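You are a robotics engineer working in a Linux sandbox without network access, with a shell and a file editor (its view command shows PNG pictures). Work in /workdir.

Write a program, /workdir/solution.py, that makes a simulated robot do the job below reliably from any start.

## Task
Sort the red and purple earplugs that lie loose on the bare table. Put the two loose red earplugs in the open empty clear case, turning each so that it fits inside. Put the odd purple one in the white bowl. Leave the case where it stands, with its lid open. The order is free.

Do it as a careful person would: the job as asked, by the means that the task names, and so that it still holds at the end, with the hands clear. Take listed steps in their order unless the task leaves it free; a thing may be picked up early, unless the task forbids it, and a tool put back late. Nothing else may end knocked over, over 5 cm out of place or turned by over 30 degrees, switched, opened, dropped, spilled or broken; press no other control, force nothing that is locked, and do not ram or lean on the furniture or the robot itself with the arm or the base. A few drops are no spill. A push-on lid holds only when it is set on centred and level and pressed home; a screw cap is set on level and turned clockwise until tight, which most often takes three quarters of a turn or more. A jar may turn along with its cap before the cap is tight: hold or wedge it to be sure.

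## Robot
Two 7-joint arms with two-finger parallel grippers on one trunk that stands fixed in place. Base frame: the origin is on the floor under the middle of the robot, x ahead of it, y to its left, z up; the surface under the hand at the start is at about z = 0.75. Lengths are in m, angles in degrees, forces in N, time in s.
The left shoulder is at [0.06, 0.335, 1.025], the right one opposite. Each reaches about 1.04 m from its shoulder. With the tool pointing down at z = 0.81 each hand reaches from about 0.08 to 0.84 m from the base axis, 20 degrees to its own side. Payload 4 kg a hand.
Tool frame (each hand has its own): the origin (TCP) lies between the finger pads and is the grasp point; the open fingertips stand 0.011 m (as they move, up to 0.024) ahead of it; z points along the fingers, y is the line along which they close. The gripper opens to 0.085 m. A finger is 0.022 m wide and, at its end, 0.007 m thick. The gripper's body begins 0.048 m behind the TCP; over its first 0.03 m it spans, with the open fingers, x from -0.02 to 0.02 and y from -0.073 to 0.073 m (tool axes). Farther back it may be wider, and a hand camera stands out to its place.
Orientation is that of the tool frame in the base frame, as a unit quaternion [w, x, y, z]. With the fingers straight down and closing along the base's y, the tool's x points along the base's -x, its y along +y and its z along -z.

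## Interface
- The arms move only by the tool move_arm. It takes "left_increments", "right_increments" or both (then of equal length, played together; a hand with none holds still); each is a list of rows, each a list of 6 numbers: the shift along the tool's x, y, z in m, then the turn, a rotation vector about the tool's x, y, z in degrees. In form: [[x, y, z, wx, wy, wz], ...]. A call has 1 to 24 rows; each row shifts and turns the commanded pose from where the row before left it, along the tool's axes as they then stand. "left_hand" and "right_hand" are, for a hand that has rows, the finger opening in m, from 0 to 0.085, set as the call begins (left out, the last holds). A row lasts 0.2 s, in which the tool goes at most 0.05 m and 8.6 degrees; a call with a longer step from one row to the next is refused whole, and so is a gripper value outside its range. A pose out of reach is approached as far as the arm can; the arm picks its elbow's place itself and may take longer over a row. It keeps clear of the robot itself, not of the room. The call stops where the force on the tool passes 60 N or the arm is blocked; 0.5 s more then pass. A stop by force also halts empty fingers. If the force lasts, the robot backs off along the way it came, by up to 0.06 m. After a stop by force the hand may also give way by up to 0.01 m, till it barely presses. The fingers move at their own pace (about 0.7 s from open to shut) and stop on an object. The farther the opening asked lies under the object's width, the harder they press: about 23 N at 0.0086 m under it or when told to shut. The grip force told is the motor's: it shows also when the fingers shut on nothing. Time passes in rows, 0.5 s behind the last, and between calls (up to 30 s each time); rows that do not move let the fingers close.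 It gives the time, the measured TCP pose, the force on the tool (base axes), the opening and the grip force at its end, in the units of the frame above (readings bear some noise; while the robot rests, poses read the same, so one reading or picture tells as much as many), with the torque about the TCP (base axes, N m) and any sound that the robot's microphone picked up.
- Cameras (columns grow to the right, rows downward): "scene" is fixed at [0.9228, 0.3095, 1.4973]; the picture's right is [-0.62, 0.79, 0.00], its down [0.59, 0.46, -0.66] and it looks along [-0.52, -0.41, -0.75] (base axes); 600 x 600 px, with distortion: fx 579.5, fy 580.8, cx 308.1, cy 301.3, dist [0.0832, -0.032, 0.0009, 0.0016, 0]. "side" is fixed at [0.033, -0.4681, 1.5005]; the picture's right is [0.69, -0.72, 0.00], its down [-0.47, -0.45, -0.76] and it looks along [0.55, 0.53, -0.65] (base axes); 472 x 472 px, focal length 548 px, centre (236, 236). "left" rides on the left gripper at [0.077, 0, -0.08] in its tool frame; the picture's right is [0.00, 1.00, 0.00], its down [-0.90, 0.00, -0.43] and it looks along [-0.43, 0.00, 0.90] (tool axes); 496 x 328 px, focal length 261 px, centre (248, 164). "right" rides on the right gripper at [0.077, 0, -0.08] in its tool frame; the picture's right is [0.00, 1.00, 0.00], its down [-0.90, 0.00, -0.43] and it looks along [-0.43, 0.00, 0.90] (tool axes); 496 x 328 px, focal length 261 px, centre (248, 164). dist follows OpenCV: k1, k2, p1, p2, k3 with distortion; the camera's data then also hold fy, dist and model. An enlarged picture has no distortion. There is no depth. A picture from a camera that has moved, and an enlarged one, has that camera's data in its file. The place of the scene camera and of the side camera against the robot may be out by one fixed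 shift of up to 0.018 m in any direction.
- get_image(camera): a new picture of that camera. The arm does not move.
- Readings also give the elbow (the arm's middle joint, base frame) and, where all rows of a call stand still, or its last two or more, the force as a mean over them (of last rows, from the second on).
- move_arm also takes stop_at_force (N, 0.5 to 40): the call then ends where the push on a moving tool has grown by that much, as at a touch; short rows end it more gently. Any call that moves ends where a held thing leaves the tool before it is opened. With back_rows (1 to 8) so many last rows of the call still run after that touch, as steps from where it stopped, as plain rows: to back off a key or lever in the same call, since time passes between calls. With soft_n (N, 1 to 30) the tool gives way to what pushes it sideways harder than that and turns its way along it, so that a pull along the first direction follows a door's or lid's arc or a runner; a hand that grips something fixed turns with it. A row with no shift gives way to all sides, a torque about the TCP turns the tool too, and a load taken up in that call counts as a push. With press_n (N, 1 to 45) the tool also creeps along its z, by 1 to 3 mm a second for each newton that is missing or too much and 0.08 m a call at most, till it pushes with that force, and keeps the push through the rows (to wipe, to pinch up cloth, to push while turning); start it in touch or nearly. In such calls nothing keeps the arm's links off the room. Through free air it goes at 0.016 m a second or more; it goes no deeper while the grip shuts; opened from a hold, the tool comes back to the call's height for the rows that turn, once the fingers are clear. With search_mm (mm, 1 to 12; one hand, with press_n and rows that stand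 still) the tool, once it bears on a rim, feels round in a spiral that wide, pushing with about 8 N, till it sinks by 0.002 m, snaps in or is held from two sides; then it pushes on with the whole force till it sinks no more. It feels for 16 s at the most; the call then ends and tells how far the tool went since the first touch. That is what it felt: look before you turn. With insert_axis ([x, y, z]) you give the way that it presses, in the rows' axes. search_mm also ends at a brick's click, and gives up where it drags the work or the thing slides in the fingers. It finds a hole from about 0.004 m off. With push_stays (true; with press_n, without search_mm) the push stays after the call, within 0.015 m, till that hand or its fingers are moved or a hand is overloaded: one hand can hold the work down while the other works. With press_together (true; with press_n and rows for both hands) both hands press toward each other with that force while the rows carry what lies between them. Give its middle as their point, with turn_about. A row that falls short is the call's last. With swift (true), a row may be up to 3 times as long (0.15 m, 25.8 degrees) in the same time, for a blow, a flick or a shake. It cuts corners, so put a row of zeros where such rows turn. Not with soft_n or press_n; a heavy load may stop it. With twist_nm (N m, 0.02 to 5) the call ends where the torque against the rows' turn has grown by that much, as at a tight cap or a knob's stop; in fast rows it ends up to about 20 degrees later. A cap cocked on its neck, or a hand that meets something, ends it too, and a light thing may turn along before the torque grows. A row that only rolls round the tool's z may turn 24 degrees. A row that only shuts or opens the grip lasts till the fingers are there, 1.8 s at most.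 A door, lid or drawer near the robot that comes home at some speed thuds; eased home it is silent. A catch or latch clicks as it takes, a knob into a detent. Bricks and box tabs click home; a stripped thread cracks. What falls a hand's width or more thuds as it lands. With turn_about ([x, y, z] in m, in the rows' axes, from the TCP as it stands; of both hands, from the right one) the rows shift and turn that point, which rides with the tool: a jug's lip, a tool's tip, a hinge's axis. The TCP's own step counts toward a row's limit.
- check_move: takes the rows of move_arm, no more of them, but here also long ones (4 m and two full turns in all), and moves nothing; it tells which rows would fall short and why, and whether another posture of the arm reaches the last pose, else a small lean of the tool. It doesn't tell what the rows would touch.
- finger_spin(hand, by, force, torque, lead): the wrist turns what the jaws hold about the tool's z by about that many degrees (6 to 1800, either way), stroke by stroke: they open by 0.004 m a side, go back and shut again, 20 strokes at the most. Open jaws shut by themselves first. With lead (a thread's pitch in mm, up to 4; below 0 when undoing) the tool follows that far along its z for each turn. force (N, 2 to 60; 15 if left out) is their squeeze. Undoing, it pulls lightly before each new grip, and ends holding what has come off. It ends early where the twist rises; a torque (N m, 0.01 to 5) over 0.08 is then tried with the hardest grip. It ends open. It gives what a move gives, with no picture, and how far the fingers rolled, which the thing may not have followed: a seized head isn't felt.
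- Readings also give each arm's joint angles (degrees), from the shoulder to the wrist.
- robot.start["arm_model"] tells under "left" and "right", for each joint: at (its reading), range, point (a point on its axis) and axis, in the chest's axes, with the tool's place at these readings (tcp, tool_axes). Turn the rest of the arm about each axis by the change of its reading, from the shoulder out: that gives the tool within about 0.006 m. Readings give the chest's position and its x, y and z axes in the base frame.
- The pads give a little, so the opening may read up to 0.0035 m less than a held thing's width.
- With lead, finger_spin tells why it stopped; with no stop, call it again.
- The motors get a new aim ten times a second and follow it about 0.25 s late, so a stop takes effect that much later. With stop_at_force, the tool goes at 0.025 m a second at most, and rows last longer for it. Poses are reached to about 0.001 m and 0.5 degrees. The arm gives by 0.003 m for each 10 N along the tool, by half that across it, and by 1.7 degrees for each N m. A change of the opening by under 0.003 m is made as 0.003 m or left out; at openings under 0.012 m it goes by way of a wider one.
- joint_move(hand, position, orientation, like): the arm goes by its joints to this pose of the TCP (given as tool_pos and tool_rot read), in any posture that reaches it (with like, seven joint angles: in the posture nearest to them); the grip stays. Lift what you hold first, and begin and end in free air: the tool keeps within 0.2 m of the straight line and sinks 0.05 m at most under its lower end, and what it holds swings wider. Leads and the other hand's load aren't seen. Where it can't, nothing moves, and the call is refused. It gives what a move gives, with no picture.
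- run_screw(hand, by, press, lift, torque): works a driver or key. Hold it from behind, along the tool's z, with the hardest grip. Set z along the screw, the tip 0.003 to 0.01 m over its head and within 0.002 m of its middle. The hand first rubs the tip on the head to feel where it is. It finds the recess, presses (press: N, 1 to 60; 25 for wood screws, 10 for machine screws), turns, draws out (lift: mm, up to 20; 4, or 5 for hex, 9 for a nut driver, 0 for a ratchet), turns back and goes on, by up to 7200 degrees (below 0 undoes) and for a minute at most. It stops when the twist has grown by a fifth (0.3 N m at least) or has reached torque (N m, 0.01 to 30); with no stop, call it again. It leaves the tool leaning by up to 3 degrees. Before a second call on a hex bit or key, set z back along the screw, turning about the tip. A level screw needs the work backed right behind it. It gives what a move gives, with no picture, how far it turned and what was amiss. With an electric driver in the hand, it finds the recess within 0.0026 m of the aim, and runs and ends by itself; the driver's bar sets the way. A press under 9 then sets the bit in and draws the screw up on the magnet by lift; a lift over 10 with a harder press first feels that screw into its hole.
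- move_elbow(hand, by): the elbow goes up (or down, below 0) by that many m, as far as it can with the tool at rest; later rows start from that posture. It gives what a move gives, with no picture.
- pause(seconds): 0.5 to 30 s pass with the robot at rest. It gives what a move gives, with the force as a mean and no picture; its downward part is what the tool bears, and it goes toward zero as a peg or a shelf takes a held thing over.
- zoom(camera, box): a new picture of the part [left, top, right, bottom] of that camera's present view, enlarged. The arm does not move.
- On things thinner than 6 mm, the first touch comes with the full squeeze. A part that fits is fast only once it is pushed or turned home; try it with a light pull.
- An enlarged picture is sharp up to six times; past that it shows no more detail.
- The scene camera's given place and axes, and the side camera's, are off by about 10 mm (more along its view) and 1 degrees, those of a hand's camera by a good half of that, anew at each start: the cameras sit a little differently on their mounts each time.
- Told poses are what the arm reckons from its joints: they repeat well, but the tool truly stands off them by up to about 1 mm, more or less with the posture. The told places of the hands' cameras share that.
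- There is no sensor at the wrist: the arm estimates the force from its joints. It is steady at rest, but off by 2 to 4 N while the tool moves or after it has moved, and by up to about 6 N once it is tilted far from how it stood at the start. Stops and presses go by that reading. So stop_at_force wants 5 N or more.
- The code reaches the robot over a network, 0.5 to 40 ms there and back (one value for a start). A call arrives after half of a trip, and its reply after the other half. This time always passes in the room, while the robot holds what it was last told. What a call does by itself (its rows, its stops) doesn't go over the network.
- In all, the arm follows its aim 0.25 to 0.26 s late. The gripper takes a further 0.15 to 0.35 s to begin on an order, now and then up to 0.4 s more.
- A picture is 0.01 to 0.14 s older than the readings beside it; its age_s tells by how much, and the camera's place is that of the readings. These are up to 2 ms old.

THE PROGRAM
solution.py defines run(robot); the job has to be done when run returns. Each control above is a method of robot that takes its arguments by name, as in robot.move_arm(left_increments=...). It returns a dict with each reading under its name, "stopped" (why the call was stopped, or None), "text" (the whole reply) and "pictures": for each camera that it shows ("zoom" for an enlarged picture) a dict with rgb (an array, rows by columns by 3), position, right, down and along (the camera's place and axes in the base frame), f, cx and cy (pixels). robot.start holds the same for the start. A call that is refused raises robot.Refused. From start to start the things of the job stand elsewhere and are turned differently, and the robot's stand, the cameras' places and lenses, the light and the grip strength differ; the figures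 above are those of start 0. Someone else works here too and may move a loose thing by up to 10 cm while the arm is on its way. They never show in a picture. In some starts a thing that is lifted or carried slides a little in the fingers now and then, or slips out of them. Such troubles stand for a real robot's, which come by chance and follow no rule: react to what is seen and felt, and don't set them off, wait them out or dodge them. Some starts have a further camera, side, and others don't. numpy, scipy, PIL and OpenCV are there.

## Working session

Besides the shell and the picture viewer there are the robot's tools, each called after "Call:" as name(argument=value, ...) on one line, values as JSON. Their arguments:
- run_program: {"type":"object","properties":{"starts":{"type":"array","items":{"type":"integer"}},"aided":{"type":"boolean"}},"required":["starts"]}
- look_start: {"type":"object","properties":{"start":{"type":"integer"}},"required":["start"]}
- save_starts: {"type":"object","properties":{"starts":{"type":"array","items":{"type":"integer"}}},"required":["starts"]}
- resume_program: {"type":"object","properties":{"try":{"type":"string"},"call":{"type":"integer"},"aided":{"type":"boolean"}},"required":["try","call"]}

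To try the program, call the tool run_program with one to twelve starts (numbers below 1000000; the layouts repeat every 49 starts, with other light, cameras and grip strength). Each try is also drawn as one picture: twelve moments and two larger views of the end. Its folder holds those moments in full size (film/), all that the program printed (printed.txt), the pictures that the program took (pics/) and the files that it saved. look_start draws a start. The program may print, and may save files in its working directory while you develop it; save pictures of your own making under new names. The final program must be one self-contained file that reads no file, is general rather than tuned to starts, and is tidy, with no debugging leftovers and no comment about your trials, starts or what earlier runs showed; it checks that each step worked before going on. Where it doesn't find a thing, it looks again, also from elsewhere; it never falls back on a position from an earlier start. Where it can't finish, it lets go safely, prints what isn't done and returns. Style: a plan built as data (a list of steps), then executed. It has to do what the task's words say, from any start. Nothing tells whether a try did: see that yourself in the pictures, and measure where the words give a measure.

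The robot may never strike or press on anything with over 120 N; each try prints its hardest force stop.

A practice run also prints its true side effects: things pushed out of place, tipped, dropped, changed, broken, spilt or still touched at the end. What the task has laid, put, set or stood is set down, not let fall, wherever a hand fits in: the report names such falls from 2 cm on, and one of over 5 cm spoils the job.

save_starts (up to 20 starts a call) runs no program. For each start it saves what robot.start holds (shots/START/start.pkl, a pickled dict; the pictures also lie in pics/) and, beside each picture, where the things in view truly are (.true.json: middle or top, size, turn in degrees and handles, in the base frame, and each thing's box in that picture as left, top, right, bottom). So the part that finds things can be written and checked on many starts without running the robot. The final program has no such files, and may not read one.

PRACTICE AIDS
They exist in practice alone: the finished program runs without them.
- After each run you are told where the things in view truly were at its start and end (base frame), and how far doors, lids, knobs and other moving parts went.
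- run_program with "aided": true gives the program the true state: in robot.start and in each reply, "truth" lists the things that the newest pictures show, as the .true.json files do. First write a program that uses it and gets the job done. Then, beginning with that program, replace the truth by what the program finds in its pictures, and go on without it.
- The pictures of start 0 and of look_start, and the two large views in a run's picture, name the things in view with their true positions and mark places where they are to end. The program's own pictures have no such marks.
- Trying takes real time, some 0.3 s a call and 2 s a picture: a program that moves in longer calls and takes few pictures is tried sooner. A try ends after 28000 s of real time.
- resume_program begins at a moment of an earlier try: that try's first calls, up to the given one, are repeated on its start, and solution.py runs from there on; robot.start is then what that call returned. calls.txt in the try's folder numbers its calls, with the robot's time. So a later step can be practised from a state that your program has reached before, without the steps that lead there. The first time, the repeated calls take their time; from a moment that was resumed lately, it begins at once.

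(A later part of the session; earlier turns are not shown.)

```bash
cd /workdir && cat dev/build.sh && cat dev/p0_debug.py && cat dev/p1_see.py
```

```text
#!/bin/bash
cd /workdir
if [ "$1" = final ]; then
  cat dev/p1_see.py dev/p2_hand.py dev/p3_job.py | grep -vE '^\s*(debug|keep)\(' > solution.py
else
  cat dev/p1_see.py dev/p2_hand.py dev/p3_job.py dev/p0_debug.py $1 > solution.py
fi
cp solution.py dev/lib.py; python3 -m py_compile solution.py; python3 -m pyflakes solution.py 2>/dev/null; wc -l solution.py


# ---------------------------------------------------------------- dev only
import pickle as _pickle, time as _time
np.set_printoptions(suppress=True, precision=4, linewidth=250)
_LOG = []
def _fmt(a):
    if isinstance(a, Plug): return f"Plug({a.colour[0]} {(1000*a.centre).round(1)} yaw {wrap(a.yaw):.0f} pitch {a.pitch:.0f} doubt {a.doubt:.1f})"
    if isinstance(a, Case): return f"Case({(1000*a.centre[:2]).round(1)} yaw {wrap(a.yaw):.1f} s {a.score:.3f})"
    if isinstance(a, Pose): return f"Pose({(1000*a.tip).round(1)} yaw {a.yaw:.0f} lean {np.round(a.lean)})"
    if isinstance(a, Grip): return f"Grip({_fmt(a.pose)} open {a.opening:.3f} held {_fmt(a.held)} sq {a.square} cost {a.cost:.1f})"
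    if isinstance(a, (list, tuple)): return "[" + ", ".join(_fmt(x) for x in a) + "]"
    if isinstance(a, dict): return "{" + ", ".join(f"{k}: {_fmt(x)}" for k, x in a.items()) + "}"
    if isinstance(a, np.ndarray): return str(a.round(3 if np.abs(a).max() < 1 and a.shape == (3,) else 2))
    if isinstance(a, float): return f"{a:.4g}"
    return str(a)
_ROBOT = [None, 0, 0.0, None]
def debug(*a):
    with open("log.txt", "a") as f: f.write(f"[{_ROBOT[1]} t{_ROBOT[2]:.0f} c{_time.process_time():.0f}] " + " ".join(_fmt(x) for x in a) + "\n")
def keep(tag, view, *extra):
    _LOG.append((tag, {k: getattr(view, k) for k in ("rgb", "position", "axes", "focal", "middle", "distortion")}, [dict(vars(e)) if hasattr(e, "__dict__") else e for e in extra] + [_ROBOT[3]]))
    _pickle.dump(_LOG, open("keep.pkl", "wb"))
class _Spy:
    def __init__(s, robot): s.r = robot; s.start = robot.start; s.Refused = robot.Refused; s.seen = {}
    def __getattr__(s, name):
        def call(**k):
            r = getattr(s.r, name)(**k); _ROBOT[1] += 1; _ROBOT[2] = r.get("time", _ROBOT[2]); _ROBOT[3] = r.get("truth")
            if r.get("stopped"): debug("STOPPED", name, r["stopped"])
            return r
        return call
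_run, _print = run, print
def print(*a):
    debug("PRINT", *a); _print(*a)
def run(robot):
    _run(_Spy(robot))
"""Sort the loose earplugs: the two red ones into the open clear case, the purple one into the white bowl.

The fixed cameras give a rough map of the table. The hand cameras, whose mounts are calibrated on an
earplug, give the exact places just before each grip and each release. Lengths are in m, angles in degrees.
"""
from contextlib import suppress
from copy import copy
from dataclasses import dataclass, field, replace
from functools import cached_property
from itertools import product

import cv2
import numpy as np
from scipy import ndimage, optimize
from scipy.spatial.transform import Rotation

TABLE = 0.75
WORK_AREA = ((0.30, -0.55), (1.00, 0.55))

PLUG_RADIUS = 0.0055
PLUG_LEVEL = TABLE + PLUG_RADIUS
PLUG_PROFILE = ((-0.0116, 0.0055), (-0.004, 0.0055), (0.003, 0.0052), (0.007, 0.0047),
                (0.0095, 0.0037), (0.011, 0.0025), (0.0116, 0.0008))  # (along the axis, radius)
OUTLINE_BLUR = 0.45  # mm by which a patch of colour spreads beyond the thing, in a picture of usual sharpness

CASE_FLOOR = TABLE + 0.0015
CASE_RIM = TABLE + 0.0107
CASE_HALF = 0.0165  # from the middle to the centre line of the rim
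CASE_WALL = 0.0015
CASE_CORNER = 0.0068
CASE_HINGE = 0.018
LID_OPEN = 145.0
PACKED_LEVEL = CASE_FLOOR + PLUG_RADIUS
PACKED_TOP = PACKED_LEVEL + PLUG_RADIUS

BOWL_RADIUS = 0.059
BOWL_RIM = TABLE + 0.046
BOWL_FLOOR = TABLE + 0.0065


class Setback(Exception):
    """A step did not work out as it should."""


# ---------------------------------------------------------------- geometry

def heading(angle):
    return np.array([np.cos(np.radians(angle)), np.sin(np.radians(angle))])


def bearing(vector):
    return float(np.degrees(np.arctan2(vector[1], vector[0])))


def wrap(angle, period=360.0):
    return (angle + period / 2) % period - period / 2


def gap(a, b):
    """Distance between two points, seen from above."""
    return float(np.hypot(a[0] - b[0], a[1] - b[1]))


def turn(yaw, pitch=0.0):
    (cy, sy), (cp, sp) = heading(yaw), heading(pitch)
    return np.array([[cy * cp, -sy, -cy * sp], [sy * cp, cy, -sy * sp], [sp, 0.0, cp]])


def elevation(direction):
    return float(np.degrees(np.arctan2(direction[2], np.hypot(direction[0], direction[1]))))


def circle(radius, count):
    return radius * heading(np.arange(count) * 360.0 / count).T


def at_height(xy, z):
    xy = np.asarray(xy, float)[..., :2]
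    return np.concatenate([xy, np.full(xy.shape[:-1] + (1,), z)], axis=-1)


def rounded_square(half, corner):
    """Points round a square with rounded corners, and their outward normals."""
    flat = half - corner
    bends = heading(np.array([15.0, 45.0, 75.0])).T
    points = np.vstack([[[half, y] for y in np.linspace(-flat, flat, 7)], flat + corner * bends])
    normals = np.vstack([[[1.0, 0.0]] * 7, bends])
    quarters = [turn(angle)[:2, :2].T for angle in (0, 90, 180, 270)]
    return np.vstack([points @ q for q in quarters]), np.vstack([normals @ q for q in quarters])


RIM_POINTS, RIM_NORMALS = rounded_square(CASE_HALF, CASE_CORNER)
PLUG_POINTS = np.array([[x, *yz] for x, radius in PLUG_PROFILE for yz in circle(radius, 20)])
OUTLINE_NORMALS = circle(1.0, 48)


@dataclass
class Plug:
    colour: str
    centre: np.ndarray
    yaw: float
    pitch: float = 0.0
    bare: float = 1.0  # share of its surroundings that is bare table
    vivid: float = 1.0  # share of it that shows the full colour
    size: float = 1.0  # its area in the picture, in plugs

    @property
    def axis(self):
        return turn(self.yaw, self.pitch)[:, 0]

    @property
    def doubt(self):
        """0 for a plain plug on the bare table; over 2 for a scrap of colour or one wrapped in plastic."""
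        return (max(0.0, 1 - self.bare / 0.4) + 4 * max(0.0, 0.65 - self.vivid)
                + 3 * max(0.0, abs(np.log(self.size / 1.1)) - 0.25))

    def lying_at(self, level):
        return replace(self, centre=at_height(self.centre, level), pitch=0.0)

    def points(self):
        return self.centre + PLUG_POINTS @ turn(self.yaw, self.pitch).T

    def spine(self):
        """Points on the axis, along the thick part."""
        return self.centre + np.linspace(-0.010, 0.007, 12)[:, None] * self.axis

    def top(self, points, margin):
        """Height of the plug under each point; 0 beside it."""
        spine = self.spine()
        beside = np.linalg.norm(points[:, None, :2] - spine[:, :2], axis=2)
        return np.where(beside < PLUG_RADIUS + margin, spine[:, 2] + PLUG_RADIUS, 0.0).max(axis=1)


@dataclass
class Case:
    """The open case; yaw points from its middle to the hinge."""
    centre: np.ndarray
    yaw: float
    score: float = 0.0

    def world(self, local):
        return local @ turn(self.yaw).T + at_height(self.centre, 0.0)

    def local(self, points):
        return (points - at_height(self.centre, 0.0)) @ turn(self.yaw)

    def rim(self, outward=0.0):
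        return self.world(at_height(RIM_POINTS + outward * RIM_NORMALS, CASE_RIM))

    def lid(self, outward=0.0):
        x, y = (RIM_POINTS + outward * RIM_NORMALS).T
        run, rise = heading(180.0 - LID_OPEN)
        reach = CASE_HINGE - x
        return self.world(np.column_stack([CASE_HINGE + run * reach, y, CASE_RIM - 0.0007 + rise * reach]))

    def inward(self, point):
        """The level direction that leads from the wall nearest to the point into the case."""
        local = self.local(point)[:2]
        core = CASE_HALF - CASE_CORNER
        return at_height(heading(self.yaw + bearing(np.clip(local, -core, core) - 1.001 * local)), 0.0)

    def room(self, points):
        """Distance of each point from the wall's inner face, seen from above; below 0 beyond it."""
        beyond = np.abs(self.local(points)[:, :2]) - (CASE_HALF - CASE_CORNER)
        from_core = np.linalg.norm(np.maximum(beyond, 0.0), axis=1) + np.minimum(beyond.max(axis=1), 0.0)
        return CASE_CORNER - CASE_WALL / 2 - from_core

    def top(self, points, margin):
        """Height of the floor, the rim or the lid under each point; 0 beside the case."""
        room = self.room(points)
        box = np.select([room > margin, room > -CASE_WALL - margin], [CASE_FLOOR, CASE_RIM], 0.0)
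        x, y, _ = self.local(points).T
        run, rise = heading(180.0 - LID_OPEN)
        out = x - CASE_HINGE + margin
        over_lid = (out > 0) & (out < 2 * (CASE_HINGE * run + margin)) & (np.abs(y) < CASE_HINGE + margin)
        return np.where(over_lid, CASE_RIM + out * rise / run, box)

    def holds(self, plug, tolerance):
        """Whether the plug lies within the walls and stands no higher than one flat on the floor."""
        points = plug.points()
        return self.room(points).min() > -0.002 and points[:, 2].max() < PACKED_TOP + tolerance


# ---------------------------------------------------------------- seeing

class View:
    """A picture together with the camera that took it."""

    def __init__(self, picture):
        self.rgb = picture.get("rgb")
        self.position = np.array(picture["position"], float)
        self.axes = np.array([picture["right"], picture["down"], picture["along"]], float)
        self.focal = np.array([picture["f"], picture.get("fy", picture["f"])], float)
        self.middle = np.array([picture["cx"], picture["cy"]], float) - 0.5
        self.distortion = np.array(picture.get("dist", np.zeros(5)), float)

    def placed(self, position, axes):
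        view = copy(self)
        view.position, view.axes = position, axes
        return view

    def project(self, points):
        local = (np.asarray(points, float) - self.position) @ self.axes.T
        plane = local[..., :2] / np.maximum(local[..., 2:], 1e-3)
        if self.distortion.any():
            k1, k2, p1, p2, k3 = self.distortion
            x, y = plane[..., 0], plane[..., 1]
            r2 = np.minimum(x * x + y * y, 1.0)
            swell = 1 + r2 * (k1 + r2 * (k2 + r2 * k3))
            plane = np.stack([x * swell + 2 * p1 * x * y + p2 * (r2 + 2 * x * x),
                              y * swell + p1 * (r2 + 2 * y * y) + 2 * p2 * x * y], axis=-1)
        return plane * self.focal + self.middle

    def rays(self, pixels):
        plane = (np.asarray(pixels, float).reshape(-1, 2) - self.middle) / self.focal
        if self.distortion.any():
            plane = cv2.undistortPoints(plane[:, None], np.eye(3), self.distortion)[:, 0]
        return at_height(plane, 1.0) @ self.axes

    def ground(self, pixels, z):
        """Where the rays through these pixels meet the level z."""
        rays = self.rays(pixels)
        return self.position + rays * (z - self.position[2]) / np.minimum(rays[:, 2:], -1e-3)

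    def pixel_size(self, point):
        return float((np.asarray(point) - self.position) @ self.axes[2]) / self.focal[0]

    def sees(self, points, margin=0.0):
        pixels = self.project(points)
        return np.all((pixels >= margin) & (pixels <= np.array(self.rgb.shape[1::-1]) - 1 - margin), axis=-1)

    def sample(self, image, points):
        """Values of an image of this view at points in space; NaN outside the picture."""
        pixels = self.project(points)
        return ndimage.map_coordinates(image, [pixels[..., 1], pixels[..., 0]], order=1, cval=np.nan)

    @cached_property
    def smooth(self):
        return cv2.GaussianBlur(self.rgb.astype(np.float32), (0, 0), 0.8)

    @cached_property
    def chroma(self):
        """log(R/G) and log(B/G), which shade and exposure leave nearly unchanged."""
        log = np.log(self.smooth + 2.0)
        return log[..., 0] - log[..., 1], log[..., 2] - log[..., 1]

    @cached_property
    def wood(self):
        """1 where the picture shows the yellow table top."""
        red, blue = self.chroma
        return ((blue < -0.3) & (red > -0.1) & (red < 0.45) & (self.smooth[..., 1] > 12)).astype(np.float32)

    def paint(self, colour):
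        """Masks of the sure core and of the whole extent of things in this earplug colour."""
        red, blue = self.chroma
        if colour == "red":
            tint = red + 0.35 * blue
            core, extent = (tint > 0.52) & (blue > -0.15), (tint > 0.36) & (blue > -0.6)
        else:
            tint = blue + 0.9 * red
            core = (tint > 0.3) & (blue > 0.26) & (red < 0.3) & (red > -0.15)
            extent = (tint > 0.15) & (blue > -0.2) & (red < 0.45) & (red > -0.15)
        lit = self.smooth.max(axis=2)
        return core & (lit > 14), extent & (lit > 6)

    def blobs(self, colour):
        """Pixel lists of the connected patches in this colour."""
        core, extent = self.paint(colour)
        extent = cv2.morphologyEx(extent.astype(np.uint8), cv2.MORPH_OPEN, np.ones((3, 3), np.uint8))
        labels, _ = ndimage.label(extent)
        found = []
        for label, box in enumerate(ndimage.find_objects(labels), 1):
            patch = labels[box] == label
            if (patch & core[box]).sum() >= max(4, 0.12 * patch.sum()):
                rows, columns = np.nonzero(ndimage.binary_fill_holes(patch))
                found.append(np.column_stack([columns + box[1].start, rows + box[0].start]))
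        return found


def table_grid(low, high, step, z):
    x, y = np.meshgrid(np.arange(low[0], high[0], step), np.arange(low[1], high[1], step))
    return at_height(np.stack([x, y], axis=-1), z)


def in_work_area(point):
    low, high = WORK_AREA
    return low[0] < point[0] < high[0] and low[1] < point[1] < high[1]


def best_peaks(score, count, spacing):
    peaks = np.argwhere((score == ndimage.maximum_filter(score, spacing)) & (score > 0))
    return [tuple(peak) for peak in peaks[np.argsort(-score[tuple(peaks.T)])[:count]]]


def rough_plug(view, pixels, colour, z):
    """A patch read as one plug whose axis lies at the level z."""
    spots = view.ground(pixels, z)
    centre = spots.mean(axis=0)
    spread = np.cov(spots[:, :2].T)
    plug = Plug(colour, centre, bearing(np.linalg.eigh(spread)[1][:, 1]))
    outline = cv2.convexHull(view.project(plug.points()).astype(np.float32))
    plug.size = len(pixels) / max(cv2.contourArea(outline), 1.0)
    around = view.sample(view.wood, at_height(centre[:2] + np.vstack([circle(r, 24) for r in (0.02, 0.026)]), z))
    plug.bare = float(np.nanmean(around)) if np.isfinite(around).any() else 0.0
    plug.vivid = float(view.paint(colour)[0][pixels[:, 1], pixels[:, 0]].mean())
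    return plug


def find_plugs(view, colour, z=PLUG_LEVEL):
    """Every patch of this colour in the work area that could be a plug, with its pixels."""
    found = [(rough_plug(view, pixels, colour, z), pixels) for pixels in view.blobs(colour)]
    return [(plug, pixels) for plug, pixels in found if in_work_area(plug.centre) and 0.25 < plug.size < 3.2]


def outline_of(view, pixels):
    """Up to about 80 points on the edge of a patch, less those on the picture's border."""
    mask = np.zeros(view.rgb.shape[:2], np.uint8)
    mask[pixels[:, 1], pixels[:, 0]] = 1
    edge = np.vstack(cv2.findContours(mask, cv2.RETR_EXTERNAL, cv2.CHAIN_APPROX_NONE)[0])[:, 0]
    edge = edge[::max(1, len(edge) // 80)]
    return edge[np.all((edge > 0) & (edge < np.array(mask.shape[::-1]) - 1), axis=1)].astype(float)


def outline_misfit(view, edge, plugs):
    """Signed distances in mm of edge points from the joint outline of the plugs."""
    distances = []
    for plug in plugs:
        support = (view.project(plug.points()) @ OUTLINE_NORMALS.T).max(axis=0)
        distances.append((edge @ OUTLINE_NORMALS.T - support).max(axis=1) + 0.5)
    return np.min(distances, axis=0) * view.pixel_size(plugs[0].centre) * 1000


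def fit_plugs(sightings, guesses, lying=True):
    """Fit the plug shape to (view, pixels) sightings; height and pitch stay as guessed if lying.

    Returns the plugs and the mean misfit of their outline in mm.
    """
    edges = [(view, outline_of(view, pixels)) for view, pixels in sightings]
    free = 3 if lying else 5

    def shaped(values, flips):
        steps = np.pad(values[1:].reshape(len(guesses), free), ((0, 0), (0, 5 - free)))
        return [replace(g, centre=g.centre + s[[0, 1, 3]] / 1000, yaw=g.yaw + flip + 5 * s[2],
                        pitch=(-g.pitch if flip else g.pitch) + 5 * s[4])
                for g, s, flip in zip(guesses, steps, flips)]

    def misfit(values, flips):
        plugs, blur = shaped(values, flips), OUTLINE_BLUR + 0.1 * values[0]
        return np.concatenate([outline_misfit(view, edge, plugs) - blur for view, edge in edges] + [0.03 * values])

    start = np.full(1 + free * len(guesses), 0.01)
    fits = [(optimize.least_squares(misfit, start, args=(flips,), loss="soft_l1", f_scale=0.3, x_scale=100.0,
                                    max_nfev=30), flips) for flips in product((0, 180), repeat=len(guesses))]
    fit, flips = min(fits, key=lambda pair: pair[0].cost)
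    return shaped(fit.x, flips), float(np.abs(fit.fun).mean())


def plugs_near(views, colour, point, radius):
    """The one or two plugs near the point, located in space from several pictures."""
    patches = [find_plugs(view, colour, point[2]) for view in views]
    seeds = [plug.centre for found in patches for plug, _ in found if gap(plug.centre, point) < radius]
    if not seeds:
        return []
    patches = [[(plug, pixels) for plug, pixels in found if any(gap(plug.centre, seed) < 0.015 for seed in seeds)]
               for found in patches]
    if not all(patches):
        raise Setback(f"the {colour} earplug does not show in every picture")
    sightings = [(view, np.vstack([pixels for _, pixels in found])) for view, found in zip(views, patches)]
    sizes = [sum(plug.size for plug, _ in found) for found in patches]
    view, pixels = sightings[int(np.argmax(sizes))]
    splits = [[pixels]]
    if max(sizes) > 1.55:
        sides = [(pixels - pixels.mean(axis=0)) @ heading(angle) > 0 for angle in (0, 45, 90, 135)]
        splits = [[pixels[side], pixels[~side]] for side in sides]
    fits = [fit_plugs(sightings, [rough_plug(view, part, colour, point[2]) for part in split]) for split in splits]
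    plugs, misfit = fit_plugs(sightings, min(fits, key=lambda fit: fit[1])[0], lying=False)
    debug("plugs", colour, np.round(sizes, 2), "misfit", round(misfit, 2), plugs, "top", [round(1000 * (q.points()[:, 2].max() - PACKED_TOP), 1) for q in plugs])
    if misfit > 0.7:
        raise Setback(f"the {colour} earplug does not show clearly")
    return plugs


def find_bowl(view, low, high):
    """Middle of the best round, bowl-sized patch of white, and how well it fits (0 to 1)."""
    step = 0.002
    grid = table_grid(np.subtract(low, 0.08), np.add(high, 0.08), step, BOWL_RIM)
    red, blue = view.chroma
    white = (np.abs(red + 0.05) < 0.22) & (np.abs(blue - 0.03) < 0.3) & (view.smooth[..., 1] > 20)
    white = np.nan_to_num(view.sample(white.astype(np.float32), grid))
    wood = np.nan_to_num(view.sample(view.wood, grid))
    radius = step * np.hypot(*np.mgrid[-40:41, -40:41])

    def share(image, inner, outer):
        band = ((radius >= inner) & (radius < outer)).astype(np.float32)
        return cv2.filter2D(image, -1, band / band.sum(), borderType=cv2.BORDER_CONSTANT)

    score = (share(white, 0.0, BOWL_RADIUS - 0.01) * share(white, BOWL_RADIUS - 0.01, BOWL_RADIUS)
             * share(wood, BOWL_RADIUS + 0.001, BOWL_RADIUS + 0.011))
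    peak = np.unravel_index(score.argmax(), score.shape)
    return at_height(grid[peak], BOWL_FLOOR), float(score[peak])


def rim_image(view, point):
    """Blueness of the picture, in which the clear plastic's edges stand out from the wood."""
    blur = max(0.0004 / view.pixel_size(point), 0.3)
    return cv2.GaussianBlur(np.minimum(view.chroma[1], 0.15), (0, 0), blur)


def ridge(view, image, ring, width):
    """How much bluer the picture is on a ring than on both sides of it; NaN outside the picture."""
    inner, on, outer = view.sample(image, np.stack([ring(-width), ring(0.0), ring(width)]))
    return np.clip(on - 0.5 * (inner + outer) - 0.25 * np.abs(inner - outer), -0.05, 0.3)


def case_score(view, image, case, width, lid_weight):
    rim, lid = (np.nan_to_num(ridge(view, image, ring, width)) for ring in (case.rim, case.lid))
    weakest_side = rim.reshape(4, -1).mean(axis=1).min()
    return float((0.75 * rim.mean() + 0.25 * weakest_side + lid_weight * lid.mean()) / (1 + lid_weight))


def fit_case(view, guess, lid_weight=0.15, image=None):
    """Move a guess onto the nearest rim in the picture."""
    image = rim_image(view, guess.centre) if image is None else image
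    narrow = max(0.0017, 1.6 * view.pixel_size(guess.centre))

    def moved(values):
        return Case(guess.centre + [values[0] / 1000, values[1] / 1000, 0.0], guess.yaw + 3 * values[2])

    fit = optimize.minimize(lambda values: -case_score(view, image, moved(values), narrow, lid_weight),
                            np.zeros(3), method="Nelder-Mead",
                            options={"initial_simplex": np.vstack([np.zeros(3), np.eye(3)]),
                                     "xatol": 0.05, "fatol": 1e-4})
    case = moved(fit.x)
    case.score = -fit.fun
    return case


def find_cases(view, low, high, count=6):
    """Open cases in this part of the table, the likeliest first."""
    step = 0.001
    grid = table_grid(np.subtract(low, 0.025), np.add(high, 0.025), step, CASE_RIM)
    visible = grid[view.sees(grid)]
    if len(visible) < 2500:
        return []
    grid = table_grid(visible.min(axis=0), visible.max(axis=0), step, CASE_RIM)
    image = rim_image(view, visible.mean(axis=0))
    flat = np.nan_to_num(view.sample(image, grid), nan=0.15)
    lines = np.minimum(cv2.morphologyEx(flat, cv2.MORPH_TOPHAT, np.ones((7, 7), np.uint8)), 0.3)
    yaws = np.arange(0.0, 90.0, 7.5)
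    scores = []
    for yaw in yaws:
        kernel = np.zeros((61, 61), np.float32)
        for outward, weight in ((0.0, 1.0), (0.004, -0.6), (-0.007, -0.4)):
            cells = np.round(Case(np.zeros(3), yaw).rim(outward)[:, :2] / step).astype(int) + 30
            np.add.at(kernel, (cells[:, 1], cells[:, 0]), weight / len(cells))
        scores.append(cv2.filter2D(lines, -1, cv2.GaussianBlur(kernel, (0, 0), 0.8)))
    scores = np.array(scores)
    cases = []
    for peak in best_peaks(scores.max(axis=0), count, 11):
        yaw = yaws[scores[(slice(None), *peak)].argmax()]
        for side in (0, 90, 180, 270):
            case = fit_case(view, Case(grid[peak], yaw + side), 1.0, image)
            around = view.sample(view.wood, case.rim(0.012))
            case.score *= min(1.0, float(np.nan_to_num(around, nan=0.5).mean()) / 0.5)
            cases.append(case)
    return sorted(cases, key=lambda case: -case.score)
```

```bash
cd /workdir && cat dev/p2_hand.py
```

```text
# ---------------------------------------------------------------- moving

TIP_AHEAD = 0.0243  # of the TCP, at small openings
FINGER_WIDTH = 0.022
FINGER_THICKNESS = 0.007
WRIST_BEHIND = 0.334  # the fingertips
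ARM_SPAN = 0.722  # from shoulder to wrist, with the elbow still a little bent
TOUCH_FORCE = 8.0
SQUEEZE = 0.007  # the opening asked for a plug that is held by its sides
CLOSING_STEP = 0.0032
TRAVEL_HEIGHT = TABLE + 0.06
PARK = np.array([0.36, 0.48, 1.0])  # of the left hand; the right one is opposite
PARK_EXIT = np.array([0.45, 0.28, 0.95])
PARK_POSTURE = [-20, 10, 0, 105, 0, 65, 20]
CALIBRATION_LOOKS = ((0, (0.03, 0.0, 0.16)), (0, (0.0, 0.08, 0.08)), (75, (0.05, 0.05, 0.07)), (75, (0.0, 0.0, 0.06)),
                     (0, (0.0, 0.0, 0.06)), (-75, (0.0, 0.0, 0.06)), (-75, (0.05, -0.05, 0.07)))  # (yaw, offset)


@dataclass
class Pose:
    """The point between the fingertips, the hand camera's bearing, and the fingers' lean from straight down."""
    tip: np.ndarray
    yaw: float = 0.0
    lean: np.ndarray = field(default_factory=lambda: np.zeros(2))

    @classmethod
    def from_reading(cls, position, quaternion):
        axes = Rotation.from_quat(np.roll(quaternion, -1)).as_matrix()
        fingers = axes[:, 2]
        way, lean = bearing(fingers), 90.0 + elevation(fingers)
        return cls(position + TIP_AHEAD * fingers, wrap(way + bearing(axes[:, 0] @ turn(way, lean))),
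                   lean * heading(way))

    @classmethod
    def tilted(cls, yaw, pitch, roll):
        """At the origin, leaning by pitch about the line along which the fingers close and by roll across it."""
        return cls(np.zeros(3), wrap(yaw), pitch * heading(yaw) + roll * heading(yaw + 90))

    @cached_property
    def axes(self):
        way = bearing(self.lean)
        return turn(way, np.hypot(*self.lean)) @ turn(self.yaw - way) * [1.0, -1.0, -1.0]

    @property
    def tcp(self):
        return self.tip - TIP_AHEAD * self.axes[:, 2]

    def world(self, local):
        return self.tip + np.asarray(local) @ self.axes.T

    def local(self, points):
        return (np.asarray(points) - self.tip) @ self.axes

    def shifted(self, shift):
        return Pose(self.tip + shift, self.yaw, self.lean)

    def under(self, z):
        """How far the lower corner of the fingertips lies under this height."""
        return max(0.0, z - self.tip[2] + FINGER_WIDTH / 2 * np.hypot(*self.axes[:2, 2]))

    def raised_to(self, z):
        return self.shifted([0.0, 0.0, self.under(z)])

    def backed_up_to(self, z):
        return self.shifted(self.axes[:, 2] * self.under(z) / self.axes[2, 2])


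def rows_between(start, end, step):
    """Rows for move_arm that lead straight from one pose to another."""
    a, b = (np.array([*pose.tip, pose.yaw, *pose.lean]) for pose in (start, end))
    count = int(np.ceil(max(np.linalg.norm((b - a)[:3]) / step, np.linalg.norm((b - a)[3:]) / 6.0, 1.0)))
    poses = [Pose(values[:3], values[3], values[4:]) for values in np.linspace(a, b, count + 1)]
    return [[*(p.axes.T @ (q.tcp - p.tcp)).tolist(),
             *Rotation.from_matrix(p.axes.T @ q.axes).as_rotvec(degrees=True).tolist()]
            for p, q in zip(poses, poses[1:])]


class Hand:
    """One arm with its gripper and its camera."""

    REST = [[0.0] * 6] * 2

    def __init__(self, robot, name):
        self.robot, self.name = robot, name
        self.mirror = np.array([1.0, 1.0 if name == "left" else -1.0, 1.0])
        self.reading = robot.start
        self.shoulder = robot.start["chest position"] + self.mirror * [0.06, 0.333, 0.0]
        self.lens = View(robot.start["pictures"][name])
        self.mount = self.pose.local(self.lens.position), self.lens.axes @ self.pose.axes
        self.calibrated = False
        self.parked = False
        self.asked = self.opening

    @property
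    def pose(self):
        return Pose.from_reading(self.reading[f"{self.name}_tool_pos"], self.reading[f"{self.name}_tool_rot"])

    @property
    def opening(self):
        return self.reading[f"{self.name}_gripper_width"]

    @property
    def holding(self):
        return self.reading[f"{self.name}_grip_force"] > 1.0 or self.opening > self.asked + 0.001

    def call(self, control, **arguments):
        try:
            reply = getattr(self.robot, control)(**arguments)
        except self.robot.Refused as refusal:
            raise Setback(f"{control} was refused: {refusal}") from None
        self.reading = {**self.reading, **reply}
        return reply

    def reaches(self, pose):
        return np.linalg.norm(pose.world([0.0, 0.0, -WRIST_BEHIND]) - self.shoulder) < ARM_SPAN

    def leaning(self, point, pose_for):
        """The first of pose_for(lean) that is in reach, as the fingers lean ever farther out toward the point."""
        poses = (pose_for(lean * heading(bearing(point - self.shoulder))) for lean in range(50))
        pose = next(filter(self.reaches, poses), None)
        if pose is None:
            raise Setback(f"the {self.name} hand cannot reach {point.round(2)}")
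        return pose

    def aimed_at(self, point, offset, yaw=0.0, height=TRAVEL_HEIGHT):
        """The most upright pose that has the point at this offset from the fingertips."""
        def pose_for(lean):
            pose = Pose(point, yaw, lean)
            return pose.shifted(-pose.axes @ offset).backed_up_to(height)
        return self.leaning(point, pose_for)

    def above(self, pose, height):
        return self.leaning(pose.tip, lambda lean: Pose(pose.tip, pose.yaw, pose.lean + lean).raised_to(height))

    def play(self, rows, **options):
        """Run the rows; False if they were stopped."""
        return not any(self.call("move_arm", **{f"{self.name}_increments": rows[first:first + 24]},
                                 **options)["stopped"] for first in range(0, len(rows), 24))

    def move(self, *poses, step=0.04, tolerance=0.004):
        """Go through these poses and settle on the last one."""
        self.parked = False
        for _ in range(3):
            legs = zip((self.pose, *poses), poses)
            if not self.play([row for leg in legs for row in rows_between(*leg, step)] + self.REST):
                raise Setback(f"the {self.name} hand was stopped: {self.reading['stopped']}")
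            poses = poses[-1:]
            miss = np.linalg.norm(self.pose.tip - poses[0].tip)
            if miss < tolerance:
                return
        if miss > tolerance + 0.002:
            raise Setback(f"the {self.name} hand fell {1000 * miss:.0f} mm short")

    def travel(self, goal, height=TRAVEL_HEIGHT, **options):
        """Go up to the height, across, and down to the goal."""
        way = [self.above(pose, height) for pose in (self.pose, goal) if pose.under(height) > 0.002]
        if self.parked:
            way.insert(0, Pose(self.mirror * PARK_EXIT))
        self.move(*way, goal, **options)

    def ease_to(self, goal):
        """Go gently, no farther than the first firm touch; returns how far the goal still is."""
        remaining = self.pose.tip - goal.tip
        near = goal.shifted(remaining * min(1.0, 0.006 / np.linalg.norm(remaining)))
        for pose, step in ((near, 0.004), (goal, 0.002)):
            if not self.play(rows_between(self.pose, pose, step) + self.REST, stop_at_force=TOUCH_FORCE):
                break
        return float(np.linalg.norm(self.pose.tip - goal.tip))

    def set_opening(self, opening):
        self.asked = float(opening)
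        self.play(self.REST, **{f"{self.name}_hand": self.asked})

    def close_on(self, width):
        """Close step by step on a thing of about this width, till it is held lightly."""
        for opening in (*np.arange(width - CLOSING_STEP, SQUEEZE + CLOSING_STEP, -CLOSING_STEP), SQUEEZE):
            self.set_opening(opening)
            debug("shut", opening, self.opening, self.reading[self.name + "_grip_force"])
            if self.holding:
                return

    def go_to_park(self):
        self.call("joint_move", hand=self.name, position=(self.mirror * PARK).tolist(),
                  orientation=[0.0, 1.0, 0.0, 0.0], like=PARK_POSTURE)
        self.parked = True

    def withdraw(self):
        if not self.parked:
            self.travel(Pose(self.mirror * PARK_EXIT), tolerance=0.02)
            self.go_to_park()

    def mounted(self, view, pose=None, mount=None):
        pose, (place, axes) = pose or self.pose, mount or self.mount
        return view.placed(pose.world(place), axes @ pose.axes.T)

    def look(self):
        return self.mounted(View(self.call("get_image", camera=self.name)["pictures"][self.name]))

    def zoom(self, point, radius):
        """An enlarged picture of what lies within the radius round the point."""
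        lens = self.mounted(self.lens)
        whole = np.array(lens.rgb.shape[1::-1])
        size = whole * np.clip(2 * radius / abs(lens.pixel_size(point)) / whole[1], 0.2, 1.0)
        corner = np.clip(lens.project(point) - size / 2, 0, whole - size)
        box = [int(edge) for edge in (*corner, *(corner + size))]
        return self.mounted(View(self.call("zoom", camera=self.name, box=box)["pictures"]["zoom"]))

    def calibrate(self, plug):
        """Find out how the camera really sits, from where one plug shows as the hand moves round it."""
        shots = []
        for yaw, offset in CALIBRATION_LOOKS:
            self.travel(self.aimed_at(plug.centre, offset, yaw))
            view = self.zoom(plug.centre, 0.045)
            found = [(gap(seen.centre, plug.centre), pixels.mean(axis=0))
                     for seen, pixels in find_plugs(view, plug.colour) if seen.doubt < 2]
            if not found:
                raise Setback(f"the {plug.colour} earplug is no longer where it was")
            shots.append((view, self.pose, min(found, key=lambda pair: pair[0])[1]))

        def mount_for(values):
            place, axes = self.mount
            return place + values[:3] / 1000, Rotation.from_rotvec(values[3:6], degrees=True).as_matrix() @ axes

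        def misses(values):
            centre, mount = at_height(plug.centre[:2] + values[6:] / 1000, PLUG_LEVEL), mount_for(values)
            views = [(self.mounted(view, pose, mount), pixel) for view, pose, pixel in shots]
            return np.array([(view.project(centre) - pixel) * view.pixel_size(centre) * 1000 for view, pixel in views])

        stiffness = np.array([0.02] * 3 + [0.2] * 3 + [0.0] * 2)
        fit = optimize.least_squares(lambda values: np.append(misses(values), stiffness * values), np.zeros(8),
                                     loss="soft_l1", f_scale=0.3)
        debug("calibration", self.name, fit.x, np.linalg.norm(misses(fit.x), axis=1))
        if np.sort(np.linalg.norm(misses(fit.x), axis=1))[-2] > 0.9:
            raise Setback(f"the pictures of the {plug.colour} earplug do not agree")
        self.mount, self.calibrated = mount_for(fit.x), True
```

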